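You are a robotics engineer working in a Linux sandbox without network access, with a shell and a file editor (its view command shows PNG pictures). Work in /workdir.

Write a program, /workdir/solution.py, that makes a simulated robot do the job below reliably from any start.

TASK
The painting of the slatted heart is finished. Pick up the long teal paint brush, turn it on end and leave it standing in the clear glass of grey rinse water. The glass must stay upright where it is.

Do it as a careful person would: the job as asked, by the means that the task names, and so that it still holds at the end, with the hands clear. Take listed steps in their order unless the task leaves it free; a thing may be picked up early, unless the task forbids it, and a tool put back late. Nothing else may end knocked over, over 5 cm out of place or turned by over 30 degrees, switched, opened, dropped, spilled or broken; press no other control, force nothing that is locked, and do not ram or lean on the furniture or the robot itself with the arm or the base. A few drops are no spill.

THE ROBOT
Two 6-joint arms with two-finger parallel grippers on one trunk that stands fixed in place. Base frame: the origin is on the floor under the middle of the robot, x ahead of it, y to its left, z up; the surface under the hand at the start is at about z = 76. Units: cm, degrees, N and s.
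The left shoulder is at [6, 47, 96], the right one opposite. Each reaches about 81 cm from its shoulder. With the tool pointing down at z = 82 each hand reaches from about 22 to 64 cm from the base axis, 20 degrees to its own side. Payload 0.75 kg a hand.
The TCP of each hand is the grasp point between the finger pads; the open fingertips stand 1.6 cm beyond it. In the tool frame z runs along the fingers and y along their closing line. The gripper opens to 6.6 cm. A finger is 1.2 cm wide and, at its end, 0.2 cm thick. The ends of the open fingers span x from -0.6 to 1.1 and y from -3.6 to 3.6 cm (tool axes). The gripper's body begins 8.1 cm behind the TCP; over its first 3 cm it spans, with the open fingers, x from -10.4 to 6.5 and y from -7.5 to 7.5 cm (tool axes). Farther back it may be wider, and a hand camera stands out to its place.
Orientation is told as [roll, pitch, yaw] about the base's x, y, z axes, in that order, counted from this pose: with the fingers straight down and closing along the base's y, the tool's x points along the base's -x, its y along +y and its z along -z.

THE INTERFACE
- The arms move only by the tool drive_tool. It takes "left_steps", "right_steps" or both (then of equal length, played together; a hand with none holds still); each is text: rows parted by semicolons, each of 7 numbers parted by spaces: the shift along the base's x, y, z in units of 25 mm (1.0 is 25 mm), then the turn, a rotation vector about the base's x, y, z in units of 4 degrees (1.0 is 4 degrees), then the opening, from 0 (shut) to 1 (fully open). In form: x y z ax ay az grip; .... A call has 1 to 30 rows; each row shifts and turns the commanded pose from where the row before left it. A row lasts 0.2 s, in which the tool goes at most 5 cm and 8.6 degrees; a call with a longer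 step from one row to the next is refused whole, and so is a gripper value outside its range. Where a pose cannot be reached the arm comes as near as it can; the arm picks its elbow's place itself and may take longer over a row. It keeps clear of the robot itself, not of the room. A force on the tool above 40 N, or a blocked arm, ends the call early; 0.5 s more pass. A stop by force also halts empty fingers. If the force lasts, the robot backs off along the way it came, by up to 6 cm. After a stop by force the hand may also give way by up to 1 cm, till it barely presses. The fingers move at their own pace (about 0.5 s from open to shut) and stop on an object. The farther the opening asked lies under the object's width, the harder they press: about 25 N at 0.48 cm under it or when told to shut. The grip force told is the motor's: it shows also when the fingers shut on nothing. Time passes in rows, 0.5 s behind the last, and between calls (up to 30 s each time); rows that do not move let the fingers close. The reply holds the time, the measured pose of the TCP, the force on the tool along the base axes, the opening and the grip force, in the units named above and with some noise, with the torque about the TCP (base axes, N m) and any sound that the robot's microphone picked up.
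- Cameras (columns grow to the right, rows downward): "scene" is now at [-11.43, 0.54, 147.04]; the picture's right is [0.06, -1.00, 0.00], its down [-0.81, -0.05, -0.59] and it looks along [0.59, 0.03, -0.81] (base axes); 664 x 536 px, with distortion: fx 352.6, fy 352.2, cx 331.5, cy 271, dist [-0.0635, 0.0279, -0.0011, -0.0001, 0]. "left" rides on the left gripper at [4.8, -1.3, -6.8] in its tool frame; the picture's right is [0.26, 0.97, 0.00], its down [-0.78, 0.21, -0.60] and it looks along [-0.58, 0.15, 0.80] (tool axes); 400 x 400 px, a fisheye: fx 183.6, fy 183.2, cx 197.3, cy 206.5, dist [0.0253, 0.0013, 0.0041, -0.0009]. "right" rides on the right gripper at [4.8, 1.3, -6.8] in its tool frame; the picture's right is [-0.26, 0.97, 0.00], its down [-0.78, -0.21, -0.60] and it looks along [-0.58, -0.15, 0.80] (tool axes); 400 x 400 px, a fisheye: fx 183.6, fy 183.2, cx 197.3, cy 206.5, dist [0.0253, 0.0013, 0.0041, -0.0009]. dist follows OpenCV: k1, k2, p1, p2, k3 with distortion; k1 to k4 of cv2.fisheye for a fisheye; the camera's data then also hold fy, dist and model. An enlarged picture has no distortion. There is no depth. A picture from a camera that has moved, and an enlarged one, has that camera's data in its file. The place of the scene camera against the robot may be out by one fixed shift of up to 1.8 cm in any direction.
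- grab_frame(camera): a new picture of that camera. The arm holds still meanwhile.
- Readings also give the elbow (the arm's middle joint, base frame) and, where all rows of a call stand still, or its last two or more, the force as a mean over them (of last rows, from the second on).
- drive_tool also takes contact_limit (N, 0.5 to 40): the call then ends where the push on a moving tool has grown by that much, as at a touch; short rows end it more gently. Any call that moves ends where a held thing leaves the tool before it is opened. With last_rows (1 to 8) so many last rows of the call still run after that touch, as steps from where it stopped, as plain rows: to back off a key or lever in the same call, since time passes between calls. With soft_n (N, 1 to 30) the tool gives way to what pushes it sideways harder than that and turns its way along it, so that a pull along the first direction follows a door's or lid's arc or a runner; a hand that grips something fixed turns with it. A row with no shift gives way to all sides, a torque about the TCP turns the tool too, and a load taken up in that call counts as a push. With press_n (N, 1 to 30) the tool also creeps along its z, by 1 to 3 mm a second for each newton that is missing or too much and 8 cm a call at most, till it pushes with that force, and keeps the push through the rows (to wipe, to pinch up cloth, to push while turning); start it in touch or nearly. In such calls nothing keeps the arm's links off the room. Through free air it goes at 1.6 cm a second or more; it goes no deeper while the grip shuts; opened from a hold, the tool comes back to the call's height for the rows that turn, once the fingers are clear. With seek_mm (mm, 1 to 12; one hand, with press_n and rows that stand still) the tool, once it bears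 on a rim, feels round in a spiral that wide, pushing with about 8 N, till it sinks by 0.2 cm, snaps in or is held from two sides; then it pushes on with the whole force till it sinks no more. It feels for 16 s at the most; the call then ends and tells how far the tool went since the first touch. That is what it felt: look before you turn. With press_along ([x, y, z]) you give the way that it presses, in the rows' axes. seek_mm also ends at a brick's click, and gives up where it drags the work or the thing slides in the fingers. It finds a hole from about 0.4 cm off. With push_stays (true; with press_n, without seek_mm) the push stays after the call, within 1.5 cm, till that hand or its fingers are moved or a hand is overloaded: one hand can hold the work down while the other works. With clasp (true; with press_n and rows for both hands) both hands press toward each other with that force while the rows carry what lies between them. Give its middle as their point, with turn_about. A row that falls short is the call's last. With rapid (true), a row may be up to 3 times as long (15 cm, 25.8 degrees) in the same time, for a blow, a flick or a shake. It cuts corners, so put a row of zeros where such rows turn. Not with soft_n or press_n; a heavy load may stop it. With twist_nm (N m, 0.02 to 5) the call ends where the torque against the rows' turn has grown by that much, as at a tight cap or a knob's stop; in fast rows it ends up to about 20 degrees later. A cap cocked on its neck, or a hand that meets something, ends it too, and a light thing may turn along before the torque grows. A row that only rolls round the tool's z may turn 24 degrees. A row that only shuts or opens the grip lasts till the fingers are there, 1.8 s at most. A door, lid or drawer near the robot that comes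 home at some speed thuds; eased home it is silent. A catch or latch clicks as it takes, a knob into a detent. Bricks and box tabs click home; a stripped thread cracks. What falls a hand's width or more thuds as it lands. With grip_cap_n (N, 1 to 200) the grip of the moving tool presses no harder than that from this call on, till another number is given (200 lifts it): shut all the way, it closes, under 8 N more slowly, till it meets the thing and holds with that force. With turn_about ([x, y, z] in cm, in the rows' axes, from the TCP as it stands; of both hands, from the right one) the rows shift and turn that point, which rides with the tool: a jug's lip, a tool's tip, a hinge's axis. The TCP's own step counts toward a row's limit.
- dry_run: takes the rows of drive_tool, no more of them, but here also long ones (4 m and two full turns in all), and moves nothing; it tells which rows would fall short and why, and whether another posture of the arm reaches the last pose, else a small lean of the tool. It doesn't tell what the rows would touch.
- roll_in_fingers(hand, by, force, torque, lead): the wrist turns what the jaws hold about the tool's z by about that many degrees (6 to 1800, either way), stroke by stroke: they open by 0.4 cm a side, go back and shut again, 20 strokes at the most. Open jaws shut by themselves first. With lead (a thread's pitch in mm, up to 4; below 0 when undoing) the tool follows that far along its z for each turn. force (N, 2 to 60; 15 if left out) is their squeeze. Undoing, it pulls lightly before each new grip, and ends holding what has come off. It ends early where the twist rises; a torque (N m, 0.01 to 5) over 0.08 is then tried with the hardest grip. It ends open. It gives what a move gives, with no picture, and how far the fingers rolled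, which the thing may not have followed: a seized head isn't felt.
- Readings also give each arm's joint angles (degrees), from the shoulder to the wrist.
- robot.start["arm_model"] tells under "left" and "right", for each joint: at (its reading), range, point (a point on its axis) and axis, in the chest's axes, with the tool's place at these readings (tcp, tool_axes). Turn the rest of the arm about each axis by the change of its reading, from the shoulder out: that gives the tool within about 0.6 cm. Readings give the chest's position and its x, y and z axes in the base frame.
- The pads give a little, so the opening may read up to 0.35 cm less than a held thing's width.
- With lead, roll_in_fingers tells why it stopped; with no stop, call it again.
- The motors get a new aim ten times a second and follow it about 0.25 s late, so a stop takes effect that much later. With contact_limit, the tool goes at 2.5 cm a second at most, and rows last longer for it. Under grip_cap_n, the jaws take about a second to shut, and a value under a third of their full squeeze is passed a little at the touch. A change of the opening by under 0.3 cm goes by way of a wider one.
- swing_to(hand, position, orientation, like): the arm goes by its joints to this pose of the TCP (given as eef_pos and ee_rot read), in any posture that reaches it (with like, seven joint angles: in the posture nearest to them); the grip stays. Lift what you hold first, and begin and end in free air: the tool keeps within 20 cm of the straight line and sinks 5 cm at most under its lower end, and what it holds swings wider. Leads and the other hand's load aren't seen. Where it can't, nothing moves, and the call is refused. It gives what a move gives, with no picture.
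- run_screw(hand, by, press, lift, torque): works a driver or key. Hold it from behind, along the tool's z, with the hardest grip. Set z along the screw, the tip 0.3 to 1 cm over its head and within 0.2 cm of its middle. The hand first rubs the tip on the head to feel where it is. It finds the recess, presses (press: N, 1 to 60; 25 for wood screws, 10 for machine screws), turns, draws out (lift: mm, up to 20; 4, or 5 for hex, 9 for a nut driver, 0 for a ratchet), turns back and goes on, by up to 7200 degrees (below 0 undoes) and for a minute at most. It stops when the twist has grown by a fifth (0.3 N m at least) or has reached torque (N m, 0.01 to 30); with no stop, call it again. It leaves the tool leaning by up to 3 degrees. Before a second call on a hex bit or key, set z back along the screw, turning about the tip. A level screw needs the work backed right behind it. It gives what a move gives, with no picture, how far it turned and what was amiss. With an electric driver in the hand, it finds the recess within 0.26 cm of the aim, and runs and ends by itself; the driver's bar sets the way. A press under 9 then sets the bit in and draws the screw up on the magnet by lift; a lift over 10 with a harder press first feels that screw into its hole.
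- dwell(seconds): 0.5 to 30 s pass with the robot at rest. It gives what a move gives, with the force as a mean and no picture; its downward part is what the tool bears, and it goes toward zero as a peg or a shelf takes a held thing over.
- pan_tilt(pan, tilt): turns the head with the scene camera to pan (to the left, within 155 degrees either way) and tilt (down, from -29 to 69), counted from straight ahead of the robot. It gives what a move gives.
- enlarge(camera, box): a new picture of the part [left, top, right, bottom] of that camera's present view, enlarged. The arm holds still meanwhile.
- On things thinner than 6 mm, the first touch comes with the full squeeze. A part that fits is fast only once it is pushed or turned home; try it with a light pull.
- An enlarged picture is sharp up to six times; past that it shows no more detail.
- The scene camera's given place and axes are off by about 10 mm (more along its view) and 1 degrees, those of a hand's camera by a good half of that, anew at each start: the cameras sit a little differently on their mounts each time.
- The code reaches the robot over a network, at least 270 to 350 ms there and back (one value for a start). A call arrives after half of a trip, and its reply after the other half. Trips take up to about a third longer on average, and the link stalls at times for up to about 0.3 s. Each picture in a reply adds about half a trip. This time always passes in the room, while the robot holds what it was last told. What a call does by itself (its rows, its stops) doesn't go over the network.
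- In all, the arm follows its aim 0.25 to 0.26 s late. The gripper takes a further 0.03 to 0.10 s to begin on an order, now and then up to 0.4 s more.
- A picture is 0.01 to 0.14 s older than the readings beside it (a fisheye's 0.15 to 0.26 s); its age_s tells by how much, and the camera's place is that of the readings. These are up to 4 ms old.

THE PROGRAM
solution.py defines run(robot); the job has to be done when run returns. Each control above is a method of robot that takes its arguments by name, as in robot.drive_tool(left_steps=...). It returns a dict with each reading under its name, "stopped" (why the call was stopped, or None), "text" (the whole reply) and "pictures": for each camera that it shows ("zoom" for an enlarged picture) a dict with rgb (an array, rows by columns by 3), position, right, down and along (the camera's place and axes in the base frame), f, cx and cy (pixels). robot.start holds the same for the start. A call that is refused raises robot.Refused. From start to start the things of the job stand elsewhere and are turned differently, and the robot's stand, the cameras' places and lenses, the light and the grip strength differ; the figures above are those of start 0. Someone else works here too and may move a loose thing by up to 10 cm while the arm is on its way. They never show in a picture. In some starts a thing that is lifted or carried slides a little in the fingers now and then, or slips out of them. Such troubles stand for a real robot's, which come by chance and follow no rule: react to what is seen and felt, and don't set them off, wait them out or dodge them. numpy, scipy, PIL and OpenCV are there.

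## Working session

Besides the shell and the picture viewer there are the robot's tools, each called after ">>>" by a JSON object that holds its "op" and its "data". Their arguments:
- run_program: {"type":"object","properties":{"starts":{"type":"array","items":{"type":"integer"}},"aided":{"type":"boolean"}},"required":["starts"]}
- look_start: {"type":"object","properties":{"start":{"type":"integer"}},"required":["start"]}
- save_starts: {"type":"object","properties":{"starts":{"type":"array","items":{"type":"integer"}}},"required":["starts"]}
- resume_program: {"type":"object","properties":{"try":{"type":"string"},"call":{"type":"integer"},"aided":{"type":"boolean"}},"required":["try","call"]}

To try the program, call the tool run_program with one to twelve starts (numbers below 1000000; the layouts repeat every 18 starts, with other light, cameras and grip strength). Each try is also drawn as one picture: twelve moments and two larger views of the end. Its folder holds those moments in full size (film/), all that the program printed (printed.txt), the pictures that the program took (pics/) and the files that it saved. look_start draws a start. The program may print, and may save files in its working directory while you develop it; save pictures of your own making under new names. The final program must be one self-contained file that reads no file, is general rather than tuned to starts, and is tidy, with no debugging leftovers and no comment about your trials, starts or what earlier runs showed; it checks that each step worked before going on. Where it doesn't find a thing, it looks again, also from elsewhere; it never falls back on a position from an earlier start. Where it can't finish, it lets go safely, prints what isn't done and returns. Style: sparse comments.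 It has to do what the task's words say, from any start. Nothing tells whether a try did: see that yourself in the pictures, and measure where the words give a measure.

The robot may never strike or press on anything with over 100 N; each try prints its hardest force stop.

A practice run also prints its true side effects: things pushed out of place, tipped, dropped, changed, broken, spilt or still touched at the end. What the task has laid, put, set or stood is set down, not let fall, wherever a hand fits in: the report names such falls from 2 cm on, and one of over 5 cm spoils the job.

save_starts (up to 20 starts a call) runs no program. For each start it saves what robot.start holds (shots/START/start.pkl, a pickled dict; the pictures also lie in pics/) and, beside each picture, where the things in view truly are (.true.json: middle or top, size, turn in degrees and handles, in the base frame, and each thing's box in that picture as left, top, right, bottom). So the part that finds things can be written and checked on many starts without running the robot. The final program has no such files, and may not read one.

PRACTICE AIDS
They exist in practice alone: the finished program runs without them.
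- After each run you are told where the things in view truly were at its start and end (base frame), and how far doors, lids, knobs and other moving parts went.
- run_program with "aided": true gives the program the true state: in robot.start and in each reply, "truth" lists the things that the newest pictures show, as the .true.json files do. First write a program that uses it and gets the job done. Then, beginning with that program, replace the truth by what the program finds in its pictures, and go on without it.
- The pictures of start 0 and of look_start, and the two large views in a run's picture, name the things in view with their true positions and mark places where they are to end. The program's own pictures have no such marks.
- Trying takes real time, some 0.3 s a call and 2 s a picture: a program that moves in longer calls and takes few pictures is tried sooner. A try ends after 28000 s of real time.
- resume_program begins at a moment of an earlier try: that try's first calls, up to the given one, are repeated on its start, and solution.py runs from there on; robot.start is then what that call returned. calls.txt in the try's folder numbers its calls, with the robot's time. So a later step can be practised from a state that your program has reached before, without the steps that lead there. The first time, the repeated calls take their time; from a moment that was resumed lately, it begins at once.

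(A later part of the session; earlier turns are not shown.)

```bash
cd /workdir && ls dev && wc -l dev/*.py && cat dev/kin.py dev/const.py dev/view.py dev/arm.py
```

```text
arm.py
build.py
common.py
const.py
dbg.py
exp1.py
job.py
kin.py
mont.py
plan.py
see.py
view.py
  153 dev/arm.py
    7 dev/build.py
   13 dev/common.py
   20 dev/const.py
   42 dev/dbg.py
  104 dev/exp1.py
  382 dev/job.py
  110 dev/kin.py
   14 dev/mont.py
  101 dev/plan.py
  194 dev/see.py
   76 dev/view.py
 1216 total
from collections import namedtuple
from copy import copy
from itertools import product

import cv2
import numpy as np
from scipy.optimize import least_squares
from scipy.spatial.transform import Rotation

UP = np.array([0.0, 0.0, 1.0])
TOOL_DOWN = np.diag([-1.0, 1.0, -1.0])


def unit(v):
    v = np.asarray(v, float)
    return v / np.maximum(np.linalg.norm(v, axis=-1, keepdims=True), 1e-9)


def turn(axis, degrees):
    return cv2.Rodrigues(unit(axis) * np.radians(degrees))[0]


def rotvec(R):
    return Rotation.from_matrix(R).as_rotvec(degrees=True)


def angle_about(axis, a, b):
    a, b = a - axis * (a @ axis), b - axis * (b @ axis)
    return np.degrees(np.arctan2(np.cross(a, b) @ axis, a @ b))


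def heading(degrees):
    return np.array([np.cos(np.radians(degrees)), np.sin(np.radians(degrees)), 0.0])


def degrees_between(a, b):
    return np.degrees(np.arccos(np.clip(unit(a) @ unit(b), -1, 1)))


def frame(x, z):
    """The rotation whose first column is along x and whose third is nearest to z."""
    x = unit(x)
    z = unit(z - x * (x @ z))
    return np.column_stack([x, np.cross(z, x), z])


def excess(value):
    return np.maximum(value, 0.0)


def softened(residuals):
    """Residuals whose squares grow only slowly for outliers."""
    return np.sign(residuals) * np.sqrt(np.log1p(np.square(residuals)))


class Chain:
    """Kinematics of one arm: waist, shoulder, elbow and a spherical wrist."""

    MOVING = [0, 1, 3, 4, 5, 6]

    def __init__(self, model, chest_at, chest_axes):
        C = np.array(chest_axes, float).T
        self.zero = np.array(model["at"], float)[self.MOVING]
        self.limits = np.array(model["range"], float)[self.MOVING]
        self.points = np.array(model["point"], float)[self.MOVING] @ C.T + chest_at
        self.axes = unit(np.array(model["axis"], float)[self.MOVING] @ C.T)
        self.tcp = C @ np.array(model["tcp"], float) + chest_at
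        self.R = Rotation.from_matrix(C @ np.array(model["tool_axes"], float).T).as_matrix()
        # Restate the model with a straight wrist, where the wrist angles are Euler angles.
        q = self.zero * [1, 1, 1, 0, 0, 0]
        self.tcp, self.R, self.points, self.axes = self.forward(q)
        self.zero = q
        self.shoulder = self.points[1]
        self.span = np.linalg.norm(np.diff(self.points[[1, 2, 4]], axis=0), axis=1).sum()
        self.wrist_in_tool = self.R.T @ (self.points[4] - self.tcp)

    def forward(self, q):
        R, t = np.eye(3), np.zeros(3)
        points, axes = [], []
        for point, axis, change in zip(self.points, self.axes, q - self.zero):
            points.append(R @ point + t)
            axes.append(R @ axis)
            step = turn(axis, change)
            R, t = R @ step, t + R @ (point - step @ point)
        return R @ self.tcp + t, R @ self.R, np.array(points), np.array(axes)

    def solve(self, p, R):
        """The joints that put the tool at (p, R), elbow up and wrist bent its usual way; or None."""
        S, E, W = self.points[[1, 2, 4]]
        a = self.axes
        goal = p + R @ self.wrist_in_tool - S
        upper, fore, span = np.linalg.norm([E - S, W - E, goal], axis=1)
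        cosine = (upper ** 2 + fore ** 2 - span ** 2) / (2 * upper * fore)
        if abs(cosine) >= 1:
            return None
        bend = angle_about(a[2], S - E, W - E)
        d1 = angle_about(a[0], W - S, goal)
        d3 = np.sign(bend) * np.degrees(np.arccos(cosine)) - bend
        R1, R3 = turn(a[0], d1), turn(a[2], d3)
        d2 = angle_about(a[1], E - S + R3 @ (W - E), R1.T @ goal)
        rest = (R1 @ turn(a[1], d2) @ R3).T @ R @ self.R.T
        q5 = degrees_between(rest @ a[5], a[5])
        R5 = turn(a[4], q5)
        q4 = angle_about(a[3], R5 @ a[5], rest @ a[5])
        q6 = angle_about(a[5], a[4], (turn(a[3], q4) @ R5).T @ rest @ a[4])
        q = self.zero + [d1, d2, d3, q4, q5, q6]
        return q if self.margin(q) > 0 else None

    def margin(self, q):
        return min((q - self.limits[:, 0]).min(), (self.limits[:, 1] - q).min())


AHEAD, LEFT = np.eye(3)[:2]
TABLE = 76.0
PLATE_EDGE, PLATE_TOP = 19.7, 83.0

# The brush, in cm from the tip of its bristles. The collar parts the ferrule from the handle.
BRUSH_LENGTH, COLLAR, GRIP_AT = 23.9, 5.7, 15.5
LYING = TABLE + 0.4
GRIP_POINT = np.array([0.0, 0.0, 1.25])

RIM, RIM_RADIUS, GLASS_DEPTH = TABLE + 9.1, 3.8, 8.0
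LEAN, TIP_OFFSET = 23.0, 1.1
HOVER = 6.0

# Spheres (x, y, z, radius) round the gripper, in the tool frame.
FINGERS = np.array([[0.2, y, z, r] for w, z, r in ((1.8, 0, 0.9), (2.6, -3, 1.6)) for y in (-w, w)])
PALM = np.array([
    [0, -3, -6.5, 2.4], [0, 3, -6.5, 2.4], [0, -5, -10, 3.1], [0, 5, -10, 3.1], [0, 0, -10, 3.5],
    [5, 0, -7, 2.2], [-5, 0, -10, 2.2], [-8, 0, -10.8, 3], [0, 0, -15, 4], [0, 0, -20, 4.5]])


TEAL, GOLD, SHADE, TINT, SHOWN = range(5)


def colour_maps(rgb):
    """Tealness, goldness, brightness and saturation, with the room's white as the unit."""
    rgb = np.asarray(rgb, np.float32)
    pixels = rgb[::3, ::3].reshape(-1, 3) + 1
    top = pixels.max(1)
    level = np.percentile(top, 90)
    pale = pixels[(top < 250) & (top > 0.5 * level) & (pixels.min(1) > 0.75 * top)]
    cast = np.median(pale / pale.max(1, keepdims=True), 0) if len(pale) > 50 else np.ones(3)
    r, g, b = np.moveaxis(rgb / (cast * max(level, 100)), -1, 0)
    shade = np.maximum(np.maximum(r, g), b)
    teal = np.minimum(g, b) - r - 0.5 * np.abs(g - b)
    gold = np.minimum(r - b, 2 * (g - b)) / (r + 0.1)
    tint = shade - np.minimum(np.minimum(r, g), b)
    return np.dstack([np.maximum(teal, 0), np.maximum(gold, 0), shade, tint]).astype(np.float32)


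class View:
    """A picture with its camera model."""

    def __init__(self, picture):
        self.maps = colour_maps(picture["rgb"])
        self.eye = np.array(picture["position"], float)
        self.axes = np.array([picture["right"], picture["down"], picture["along"]], float)
        self.focal = np.array([picture["f"], picture.get("fy", picture["f"])], float)
        self.middle = np.array([picture["cx"], picture["cy"]], float)
        self.fisheye = picture.get("model") == "fisheye"
        self.dist = np.array(picture.get("dist", np.zeros(5)), float)
        self.size = np.array(self.maps.shape[1::-1])

    def project(self, points):
        """Pixels of base-frame points, and whether each lies in the picture."""
        x, y, z = np.moveaxis((np.asarray(points, float) - self.eye) @ self.axes.T, -1, 0)
        k = self.dist
        if self.fisheye:
            r = np.maximum(np.hypot(x, y), 1e-9)
            t = np.arctan2(r, z)
            scale = t * np.polyval([*k[3::-1], 1], t * t) / r
            u, v, valid = x * scale, y * scale, t * self.focal[0] < 0.49 * self.size[0]
        else:
            x, y = x / np.maximum(z, 1e-3), y / np.maximum(z, 1e-3)
            r2 = x * x + y * y
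            scale = np.polyval([k[4], k[1], k[0], 1], r2)
            u = x * scale + 2 * k[2] * x * y + k[3] * (r2 + 2 * x * x)
            v = y * scale + 2 * k[3] * x * y + k[2] * (r2 + 2 * y * y)
            valid = (z > 0) & (r2 < 6)
        uv = np.stack([u, v], -1) * self.focal + self.middle
        return uv, valid & ((uv >= 1) & (uv <= self.size - 2)).all(-1)

    def sample(self, points):
        """The colour maps at a two-dimensional array of points; zero outside the picture."""
        uv, valid = self.project(points)
        uv = np.where(valid[..., None], uv, -9).astype(np.float32)
        return [*np.moveaxis(cv2.remap(self.maps, uv, None, cv2.INTER_LINEAR), -1, 0), valid]

    def pixel_size(self, point):
        return np.linalg.norm(point - self.eye) / self.focal[0]

    def onto_plane(self, points, origin, normal):
        rays = points - self.eye
        return self.eye + rays * ((origin - self.eye) @ normal / (rays @ normal))[..., None]

    def anchored(self, centre, normal, at):
        """This view, moved so that a ring that it shows lies level with its centre at `at`."""
        R = cv2.Rodrigues(np.cross(normal, UP))[0]
        view = copy(self)
        view.eye, view.axes = at + R @ (self.eye - centre), self.axes @ R.T
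        return view


def grid(origin, first, second, along_first, along_second):
    return origin + along_first[:, None, None] * first + along_second[None, :, None] * second


class Setback(Exception):
    """A step did not work out; the job starts over from a safe state."""


def clearance(balls, glass):
    """The least gap between spheres and the table, the robot's plate or the glass."""
    x, y, z, r = balls.T
    to_plate = np.hypot(excess(x - PLATE_EDGE), excess(z - PLATE_TOP))
    to_table = np.where(r > 2, z - TABLE, np.inf)
    gaps = [to_plate, to_table]
    if glass is not None:
        gaps.append(np.hypot(excess(np.hypot(x - glass[0], y - glass[1]) - 4), excess(z - RIM)))
    return (np.min(gaps, 0) - r).min()


def gap_between(balls, others):
    distance = np.linalg.norm(balls[:, None, :3] - others[:, :3], axis=-1)
    return (distance - balls[:, 3:] - others[:, 3]).min()


def hidden_share(balls, eye, points):
    """The share of the points that the spheres hide from the eye."""
    rays, to_ball = unit(points - eye), balls[:, :3] - eye
    along = np.clip(rays @ to_ball.T, 0, np.linalg.norm(points - eye, axis=1)[:, None])
    miss = np.linalg.norm(along[..., None] * rays[:, None] - to_ball, axis=-1)
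    return (miss < balls[:, 3] + 1).any(1).mean()


class Arm:
    def __init__(self, robot, readings, name):
        self.robot, self.readings, self.name = robot, readings, name
        self.chain = Chain(readings["arm_model"][name], np.array(readings["chest position"]),
                           readings["chest axes"])
        self.aim = self.pose()
        self.opening = 1.0
        self.holding = False
        camera = View(readings["pictures"][name])
        self.eye = self.aim[1].T @ (camera.eye - self.aim[0])
        self.gaze = self.aim[1].T @ camera.axes[2]

    def read(self, key):
        return self.readings[f"{self.name}_{key}"]

    def pose(self):
        turned = Rotation.from_euler("xyz", self.read("ee_rot"), degrees=True)
        return np.array(self.read("eef_pos"), float), turned.as_matrix() @ TOOL_DOWN

    def joints(self):
        return np.array(self.read("joint angles"), float)[Chain.MOVING]

    def balls(self, q):
        p, R, points, _ = self.chain.forward(q)
        hand = np.vstack([FINGERS, PALM])
        forearm = np.linspace(points[2], points[4], 6)[:-1]
        return np.c_[np.vstack([p + hand[:, :3] @ R.T, forearm]), np.r_[hand[:, 3], [3.5] * 5]]

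    def strain(self, q, glass):
        """How ill a posture suits: little room, a stretched arm, a straight wrist, a joint's end."""
        if q is None or q[2] < 20 or q[4] < 15:
            return np.inf
        room = clearance(self.balls(q), glass)
        if room < 0.8:
            return np.inf
        return (excess(2.8 - room) + 0.1 * excess(50 - q[2]) + 0.08 * excess(30 - q[4])
                + 0.1 * excess(10 - self.chain.margin(q)))

    def within_reach(self, p, R):
        wrist = p + R @ self.chain.wrist_in_tool - self.chain.shoulder
        most = np.sqrt(excess((self.chain.span - 0.5) ** 2 - wrist[2] ** 2))
        return p - wrist * [1, 1, 0] * excess(1 - most / np.hypot(*wrist[:2]))

    def drive(self, poses):
        for first in range(0, len(poses), 30):
            rows = []
            for p, R in poses[first:first + 30]:
                step = [*(p - self.aim[0]) / 2.5, *rotvec(R @ self.aim[1].T) / 4, self.opening]
                rows.append(" ".join(f"{value:.4f}" for value in step))
                self.aim = p, R
            reply = self.robot.drive_tool(**{f"{self.name}_steps": "; ".join(rows)})
            self.readings.update(reply)
            dbg_move(self)  # dbg
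            p, R = self.pose()
            astray = np.linalg.norm(p - self.aim[0]) > 6 or np.linalg.norm(rotvec(R @ self.aim[1].T)) > 10
            if reply["stopped"] or astray:
                self.aim = p, R
                raise Setback(f"{self.name} arm stopped: {reply['stopped'] or 'it fell short'}")
            if self.holding and not self.grips_something():
                raise Setback("the brush slipped out of the fingers")

    def grips_something(self):
        return self.read("grip_width") > 0.22

    def glide(self, p, R, speed=2.0, rest=0):
        """Send the commanded pose along a straight line, `speed` cm a row."""
        p0, R0 = self.aim
        spin = rotvec(R @ R0.T)
        count = int(max(np.linalg.norm(p - p0) / speed, np.linalg.norm(spin) / 5)) + 1
        poses = []
        for t in np.arange(1, count + 1) / count:
            turned = Rotation.from_rotvec(t * spin, degrees=True).as_matrix() @ R0
            poses.append((self.within_reach(p0 + t * (p - p0), turned), turned))
        self.drive(poses + poses[-1:] * rest)

    def move(self, p, R=None, speed=2.0, tries=1, tolerance=0.25):
        """Bring the measured pose to (p, R), making up for the lag of the soft joints."""
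        for _ in range(tries):
            at, turned = self.pose()
            lead = self.aim[1] if R is None else R @ turned.T @ self.aim[1]
            self.glide(self.aim[0] + p - at, lead, speed)
            if np.linalg.norm(self.pose()[0] - p) < tolerance:
                return

    def shift(self, by, speed=2.0, rest=0):
        self.glide(self.aim[0] + by, self.aim[1], speed, rest)

    def rise(self, height):
        if self.pose()[0][2] < height - 3:
            self.shift(UP * (height + 2 - self.aim[0][2]))

    def fingers(self, opening, rest=1):
        self.opening = opening
        self.drive([self.aim] * rest)

    def travel(self, goal, glass, other):
        """Go by the joints to a posture, lifting the shoulder on the way as far as room demands."""
        start = self.chain.solve(*self.aim)
        if start is None or np.abs(start - self.joints()).max() > 30:
            start = self.joints()
        others = other.balls(other.joints())

        def posture(t, lift):
            q = start + t * (goal - start)
            q[1] = max(q[1] - lift * np.sin(np.pi * t), self.chain.limits[1, 0] + 3)
            return q

        def room(q):
            balls = self.balls(q)
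            if self.holding:
                # A brush that turns in the fingers may point any way.
                balls = np.vstack([balls, [*self.chain.forward(q)[0], GRIP_AT + 1.5]])
            return min(clearance(balls, glass), gap_between(balls, others) + 2, 5.0)

        lift = max((0, 8, 16, 24, 32), key=lambda lift: sum(
            room(posture(t, lift)) for t in np.linspace(0.1, 0.9, 9)) - 0.02 * lift)
        for count in range(2, 200, 2):
            poses = [self.chain.forward(posture(t, lift))[:2] for t in np.linspace(0, 1, count + 1)]
            if all(np.linalg.norm(b[0] - a[0]) < 2.5 and np.linalg.norm(rotvec(b[1] @ a[1].T)) < 6
                   for a, b in zip(poses, poses[1:])):
                break
        dbg('travel', self.name, 'lift', lift, 'rows', count, 'room', [round(room(posture(t, lift)), 1) for t in np.linspace(0, 1, 6)], goal)  # dbg
        self.drive(poses)
```

```bash
cd /workdir && cat dev/see.py dev/plan.py
```

```text
Brush = namedtuple("Brush", "collar axis score collar_seen")


def read_line(view, point, axis, side, span):
    """Along a line: how much it looks like handle and ferrule, and the handle's offset from it."""
    across = np.arange(-18, 19) * 0.1
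    maps = view.sample(grid(point, axis, side, span, across))
    core = np.abs(across) < 0.45
    teal, gold = (
        m[:, core].max(1) - np.maximum(m[:, :3].mean(1), m[:, -3:].mean(1)) for m in maps[:2])
    teal, gold = np.clip((teal - 0.03) / 0.05, 0, 1), np.clip((gold - 0.08) / 0.12, 0, 1)
    clear = maps[SHOWN][:, core].all(1) & (maps[SHADE][:, core].max(1) > 0.33)
    weight = np.clip(maps[TEAL] - 0.5 * maps[TEAL].max(1, keepdims=True), 0, 0.06)
    weight = weight * (np.abs(across) < 1.1) + 1e-9
    return teal, gold, clear | (teal > 0.5), weight @ across / weight.sum(1)


def match_brush(view, point, axis, normal, reach, expected):
    """Slide the brush's colour pattern along a line and fit the line to the handle."""
    step = 0.1
    s = np.arange(-270, 271) * step + COLLAR
    handle = (s > COLLAR + 1.4) & (s < BRUSH_LENGTH)
    ferrule = (s > 1.1) & (s < COLLAR - 0.3)
    beyond = ((s > -3) & (s < COLLAR)) | ((s > BRUSH_LENGTH + 0.3) & (s < BRUSH_LENGTH + 8))
    span = np.arange(-reach - 28, reach + 28, step)
    for _ in range(3):
        side = np.cross(normal, axis)
        teal, gold, clear, offset = read_line(view, point, -axis, side, span)
        score = step * (np.correlate((2 * teal - 1) * clear, handle, "same")
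                        + np.correlate((2 * gold - 1) * clear, ferrule, "same")
                        - np.correlate(teal, beyond, "same"))
        bias = 0.03 * np.abs(span - (point - expected) @ axis)
        best = np.argmax(score - bias)
        at = span[best]
        use = (teal > 0.5) & (span > at) & (span < at + BRUSH_LENGTH - COLLAR)
        if use.sum() < 25:
            return Brush(point, axis, 0.0, False)
        weight = np.ones(use.sum())
        for _ in range(4):
            slope, shift = np.polyfit(span[use] - at, offset[use], 1, w=weight)
            weight = 1 / np.hypot(1, (offset[use] - shift - slope * (span[use] - at)) / 0.05)
        point, axis = point - at * axis + shift * side, unit(axis - slope * side)
    near = np.flatnonzero(np.abs(span - at) < 2.5)
    change = np.cumsum((gold - teal)[near]) * step
    seen = change.max() > 0.6 and change.max() - change[-1] > 0.5
    if seen:
        gap = span[near][change > change.max() - 0.06]
        point = point - ((gap[0] + gap[-1]) / 2 - at) * axis
    return Brush(point, axis, score[best], seen)


def find_brush(view, origin, normal, reach, like=None, least=9.0):
    """The brush in a plane, within `reach` of `origin`; `like` settles what the picture can't."""
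    first = unit(np.cross(normal, np.eye(3)[np.argmin(np.abs(normal))]))
    second = np.cross(normal, first)
    step = 0.2
    span = np.arange(-reach, reach, step)
    teal = view.sample(grid(origin, first, second, span, span))[TEAL]
    mask = (cv2.morphologyEx(teal, cv2.MORPH_TOPHAT, np.ones((11, 11))) > 0.06).astype(np.uint8)
    rows, columns = np.indices(mask.shape)
    found = []
    for _ in range(4):
        lines = cv2.HoughLines(mask, 2, np.pi / 180, 25)
        if lines is None:
            break
        rho, theta = lines[0, 0].astype(float)
        on_line = np.abs(columns * np.cos(theta) + rows * np.sin(theta) - rho) < 5
        cells = np.argwhere(on_line & (mask > 0)) * step - reach
        mask[on_line] = 0
        point = origin + np.median(cells, 0) @ [first, second]
        axis = np.cos(theta) * first - np.sin(theta) * second
        across = np.cross(normal, axis)
        point += across * np.median((origin + cells @ [first, second] - point) @ across)
        for way in (axis, -axis):
            found.append(match_brush(view, point, way, normal, 12, like.collar if like else point))
    found = [b for b in found if b.score >= least]
    return max(found, key=lambda b: b.score + (2 * b.axis @ like.axis if like else 0), default=None)


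def shifted(image, rows, columns):
    move = np.float32([[1, 0, columns], [0, 1, rows]])
    return cv2.warpAffine(image, move, image.shape[::-1], flags=cv2.WARP_INVERSE_MAP | cv2.INTER_LINEAR)


def ring_candidates(view, origin, reach, stretches):
    """Places in the rim's plane where a thin dark ring of the rim's size shows."""
    step = 0.2 if reach > 20 else 0.125
    away = unit((origin - view.eye) * [1, 1, 0])
    side = np.cross(UP, away)
    span = np.arange(-reach - 5, reach + 5, step)
    shade = view.sample(grid(origin, away, side, span, span))[SHADE]
    shade = np.log(cv2.GaussianBlur(shade, (0, 0), 0.6) + 0.05)
    ways = np.array([heading(a)[:2] for a in np.arange(0, 180, 10)]) / step
    ridges = []
    for way in ways:
        depth = np.minimum(shifted(shade, *0.45 * way), shifted(shade, *-0.45 * way)) - shade
        ridge = cv2.dilate(np.clip(depth / 0.08, 0, 1), np.ones((3, 3)))
        ridges.append(ridge - cv2.blur(ridge, (int(2.5 / step),) * 2))
    found = []
    for stretch in stretches:
        score = sum(shifted(ridge, *sign * RIM_RADIUS * way * stretch)
                    for ridge, way in zip(ridges, ways) for sign in (1, -1)) / (2 * len(ways))
        peaks = (score == cv2.dilate(score, np.ones((15, 15)))) & (score > 0.15)
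        for i, j in np.argwhere(peaks):
            found.append((score[i, j], origin + span[i] * away + span[j] * side, stretch))
    return sorted(found, key=lambda c: -c[0])


def fit_rim(view, centre, stretch, tilt_doubt):
    """Centre and normal of the rim as this camera sees it, and the share of it that shows."""
    away = unit((centre - view.eye) * [1, 1, 0])
    side = np.cross(UP, away)
    angles = np.linspace(0, 2 * np.pi, 90, endpoint=False)[:, None]
    spokes = np.cos(angles) * stretch[0] * away + np.sin(angles) * stretch[1] * side
    start, normal = centre, UP
    half = int(np.clip(2 * view.pixel_size(centre), 0.25, 0.5) / 0.025)
    x = np.zeros(5)

    def pose(x):
        return start + x[:3], unit([x[3], x[4], 1])

    def misses(x, points):
        centre, normal = pose(x)
        return np.linalg.norm(view.onto_plane(points, centre, normal) - centre, axis=1) - RIM_RADIUS

    for window in (20, 12, 8):
        radii = RIM_RADIUS + 0.025 * np.arange(-window - half, window + half + 1)
        points = centre + spokes[:, None] * radii[:, None]
        shade = np.log(cv2.GaussianBlur(view.sample(points)[SHADE], (9, 1), 1.5) + 0.05)
        depth = np.minimum(shade[:, :-2 * half], shade[:, 2 * half:]) - shade[:, half:-half]
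        dark = points[np.arange(len(points)), depth.argmax(1) + half][depth.max(1) > 0.04]
        if len(dark) < 20:
            return centre, normal, 0.0
        x = least_squares(
            lambda x: np.r_[softened(misses(x, dark) / 0.06), x[2] / 3, x[3:] / tilt_doubt], x).x
        centre, normal = pose(x)
        first = unit(np.cross(side, normal))
        spokes = np.cos(angles) * first + np.sin(angles) * np.cross(normal, first)
    return centre, normal, (np.abs(misses(x, dark)) < 0.04 + 0.008 * half).sum() / len(spokes)


def holds_grey_water(view, centre, normal):
    side = unit(np.cross(normal, centre - view.eye))
    maps = view.sample(grid(centre, -normal, side, np.linspace(3.5, 7, 8), np.linspace(-2.4, 2.4, 9)))
    grey = (maps[SHADE] > 0.25) & (maps[SHADE] < 0.8) & (maps[TINT] < 0.16) & (maps[GOLD] < 0.1)
    return grey.mean() > 0.4


def find_rim(view, origin, reach, loose=False):
    """The glass's rim near `origin`, as (centre, normal); `loose` allows for a hand camera's errors."""
    stretches = [(1.0, 1.0)]
    if loose:
        stretches = [(a * b, a) for a in (0.86, 0.93, 1, 1.07, 1.15) for b in (0.86, 0.93, 1, 1.07, 1.15)]
    best, found = 0.5, None
    tried = []
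    for _, centre, stretch in ring_candidates(view, origin, reach, stretches):
        if all(np.linalg.norm(centre - other) > 0.6 for other in tried) and holds_grey_water(view, centre, UP):
            tried.append(centre)
            centre, normal, share = fit_rim(view, centre, stretch, 0.06 if loose else 0.002)
            if share > best and abs(centre[2] - RIM) < 8 and normal[2] > 0.97:
                best, found = share, (centre, normal)
            if best > 0.8 or len(tried) >= 5:
                break
    return found


def sight_planes(view, brush):
    """Normals of the plane through the eye and the brush, and of the one across its collar."""
    ray = unit(brush.collar - view.eye)
    normal = unit(np.cross(ray, brush.axis))
    return normal, np.cross(normal, ray)


def find_raised_brush(view, like, plane=None):
    """The brush in the air near `like`, or anywhere in the plane with the normal `plane`."""
    middle = like.collar - 6 * like.axis
    ray = unit(middle - view.eye)
    normals = [unit(ray - like.axis * (ray @ like.axis))]
    if plane is not None and abs(plane @ ray) > 0.25:
        normals.append(plane)
    found = [find_brush(view, middle, normal, 17, like, least=6.0) for normal in normals]
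    return max(filter(None, found), key=lambda b: b.score, default=None)


def is_bare_table(view, spot, removed):
    """Whether the view shows white table all round a spot, but for a brush since removed."""
    points = grid(spot.collar, spot.axis, np.cross(UP, spot.axis), np.arange(-21, 10, 0.5), np.arange(-5, 5, 0.5))
    maps = view.sample(points)
    bare = (maps[SHADE] > max(0.75 * np.percentile(maps[SHADE], 80), 0.55)) & (maps[TINT] < 0.1)
    offset = points - removed.collar
    covered = (np.abs(offset @ np.cross(UP, removed.axis)) < 3) & (np.abs(offset @ removed.axis + 6) < 14)
    return (bare | covered & (maps[SHADE] > 0.3)).mean() > 0.98


Hold = namedtuple("Hold", "axis length")
Placing = namedtuple("Placing", "cost R lean hover")


def tip_in_tool(hold):
    return GRIP_POINT + hold.length * hold.axis


def fresh_hold(slant):
    return Hold(turn(LEFT, -slant[0]) @ AHEAD, GRIP_AT)


def grasp_pose(arm, brush, slant, like=None):
    """(p, R, q) of the grip on a lying brush, a little askew if the wrist's range demands it."""
    for skew in (0, 4, -4, 8, -8, 12, -12):
        R = frame(turn(UP, skew) @ brush.axis, -UP) @ turn(AHEAD, slant[1]) @ turn(LEFT, slant[0])
        p = brush.collar - (GRIP_AT - COLLAR) * brush.axis - R @ GRIP_POINT
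        q = arm.chain.solve(p, R)
        if q is not None and arm.chain.margin(q) > (7 if like is None else 3):
            if like is None or np.abs(q - like).max() < 70:
                return p, R, q
    return None, None, None


def plan_grasps(arm, brush, glass):
    """For each pitch of the hand, the best (cost, slant, posture) that grips the lying brush."""
    for pitch in (0, 12, -12, 24, -24):
        options = []
        for roll in (0, 7, -7, 13, -13):
            q = grasp_pose(arm, brush, (pitch, roll))[2]
            if q is not None:
                cost = 0.06 * abs(pitch) + 0.12 * abs(roll) + arm.strain(q, glass)
                options.append((cost, (pitch, roll), q))
        best = min(options, key=lambda option: option[0], default=(np.inf,))
        if best[0] < np.inf:
            yield best


def leaning(lean, degrees=LEAN):
    """The way the bristles point when the handle leans towards `lean`."""
    return turn(np.cross(UP, lean), degrees) @ -UP


def tip_goal(glass, lean, height):
    return glass - TIP_OFFSET * lean + height * UP


def landmarks(glass, lean):
    """What a camera has to see: the rim, and the brush where it passes the rim."""
    ring = [glass + RIM_RADIUS * heading(a) for a in range(0, 360, 45)]
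    return np.array(ring + [glass + 2 * lean + h * (UP + 0.35 * lean) for h in range(-2, 3)])


def plan_placing(arm, hold, glass, scene_eye, like):
    """The best way for the hand to lean the brush in the glass; its cost is infinite if none."""
    outward = angle_about(UP, AHEAD, glass - arm.chain.shoulder)
    in_hand = frame(hold.axis, np.cross(hold.axis, LEFT))
    best = Placing(np.inf, None, None, None)
    for swing, side in product((0, 15, -15, 30, -30, 45, -45), (-90, 90, -115, 115, -145, 145, 180, -60, 60)):
        lean = heading(outward + swing + side)
        axis = leaning(lean)
        R = frame(axis, heading(outward + swing)) @ in_hand.T
        cost = (0.005 * abs(swing) + abs(np.cos(np.radians(side)))
                + 0.1 * excess(35 - degrees_between(axis, glass - scene_eye)))
        if cost >= best.cost:
            continue
        low, hover = (arm.chain.solve(tip_goal(glass, lean, height) - R @ tip_in_tool(hold), R)
                      for height in (-GLASS_DEPTH, HOVER))
        cost += arm.strain(low, glass) + 0.5 * arm.strain(hover, glass)
        if cost < best.cost and np.abs(hover - low).max() < 70:
            cost += 5 * hidden_share(arm.balls(low), scene_eye, landmarks(glass, lean))
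            cost += 0.003 * np.abs(hover - like).sum()
            if cost < best.cost:
                best = Placing(cost, R, lean, hover)
    return best


def plan_watching(arm, holder, placing, glass, scene_eye, avoid=()):
    """A posture from which the free hand's camera sees the glass across the scene camera's view."""
    high = holder.balls(placing.hover)
    held = np.vstack([high, high - [0, 0, HOVER + GLASS_DEPTH, 0]])
    swept = np.vstack([held, [*holder.chain.forward(placing.hover)[0], GRIP_AT]])
    marks = landmarks(glass, placing.lean)
    best, least = None, np.inf
    for bearing, distance in product(range(0, 360, 15), (28, 34, 42)):
        eye = glass + distance * heading(bearing) + (6 + 0.4 * distance) * UP
        R = frame(glass + 15 * UP - eye, UP) @ frame(arm.gaze, np.cross(arm.gaze, LEFT)).T
        along = unit((glass - scene_eye) * [1, 1, 0]) @ heading(bearing)
        cost = 4 * along ** 2 + 0.08 * distance + 5 * hidden_share(held, eye, marks)
        q = arm.chain.solve(eye - R @ arm.eye, R)
        cost += arm.strain(q, glass)
        if cost < least:
            balls = arm.balls(q)
            room = gap_between(balls, swept)
            cost += 0.5 * excess(7 - room) + 0.01 * abs(q[3]) + 5 * hidden_share(balls, scene_eye, marks)
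            cost += sum(3 * excess(1 - np.abs(q - tried).max() / 30) for tried in avoid)
            if room > 2 and cost < least:
                best, least = q, cost
    return best
```

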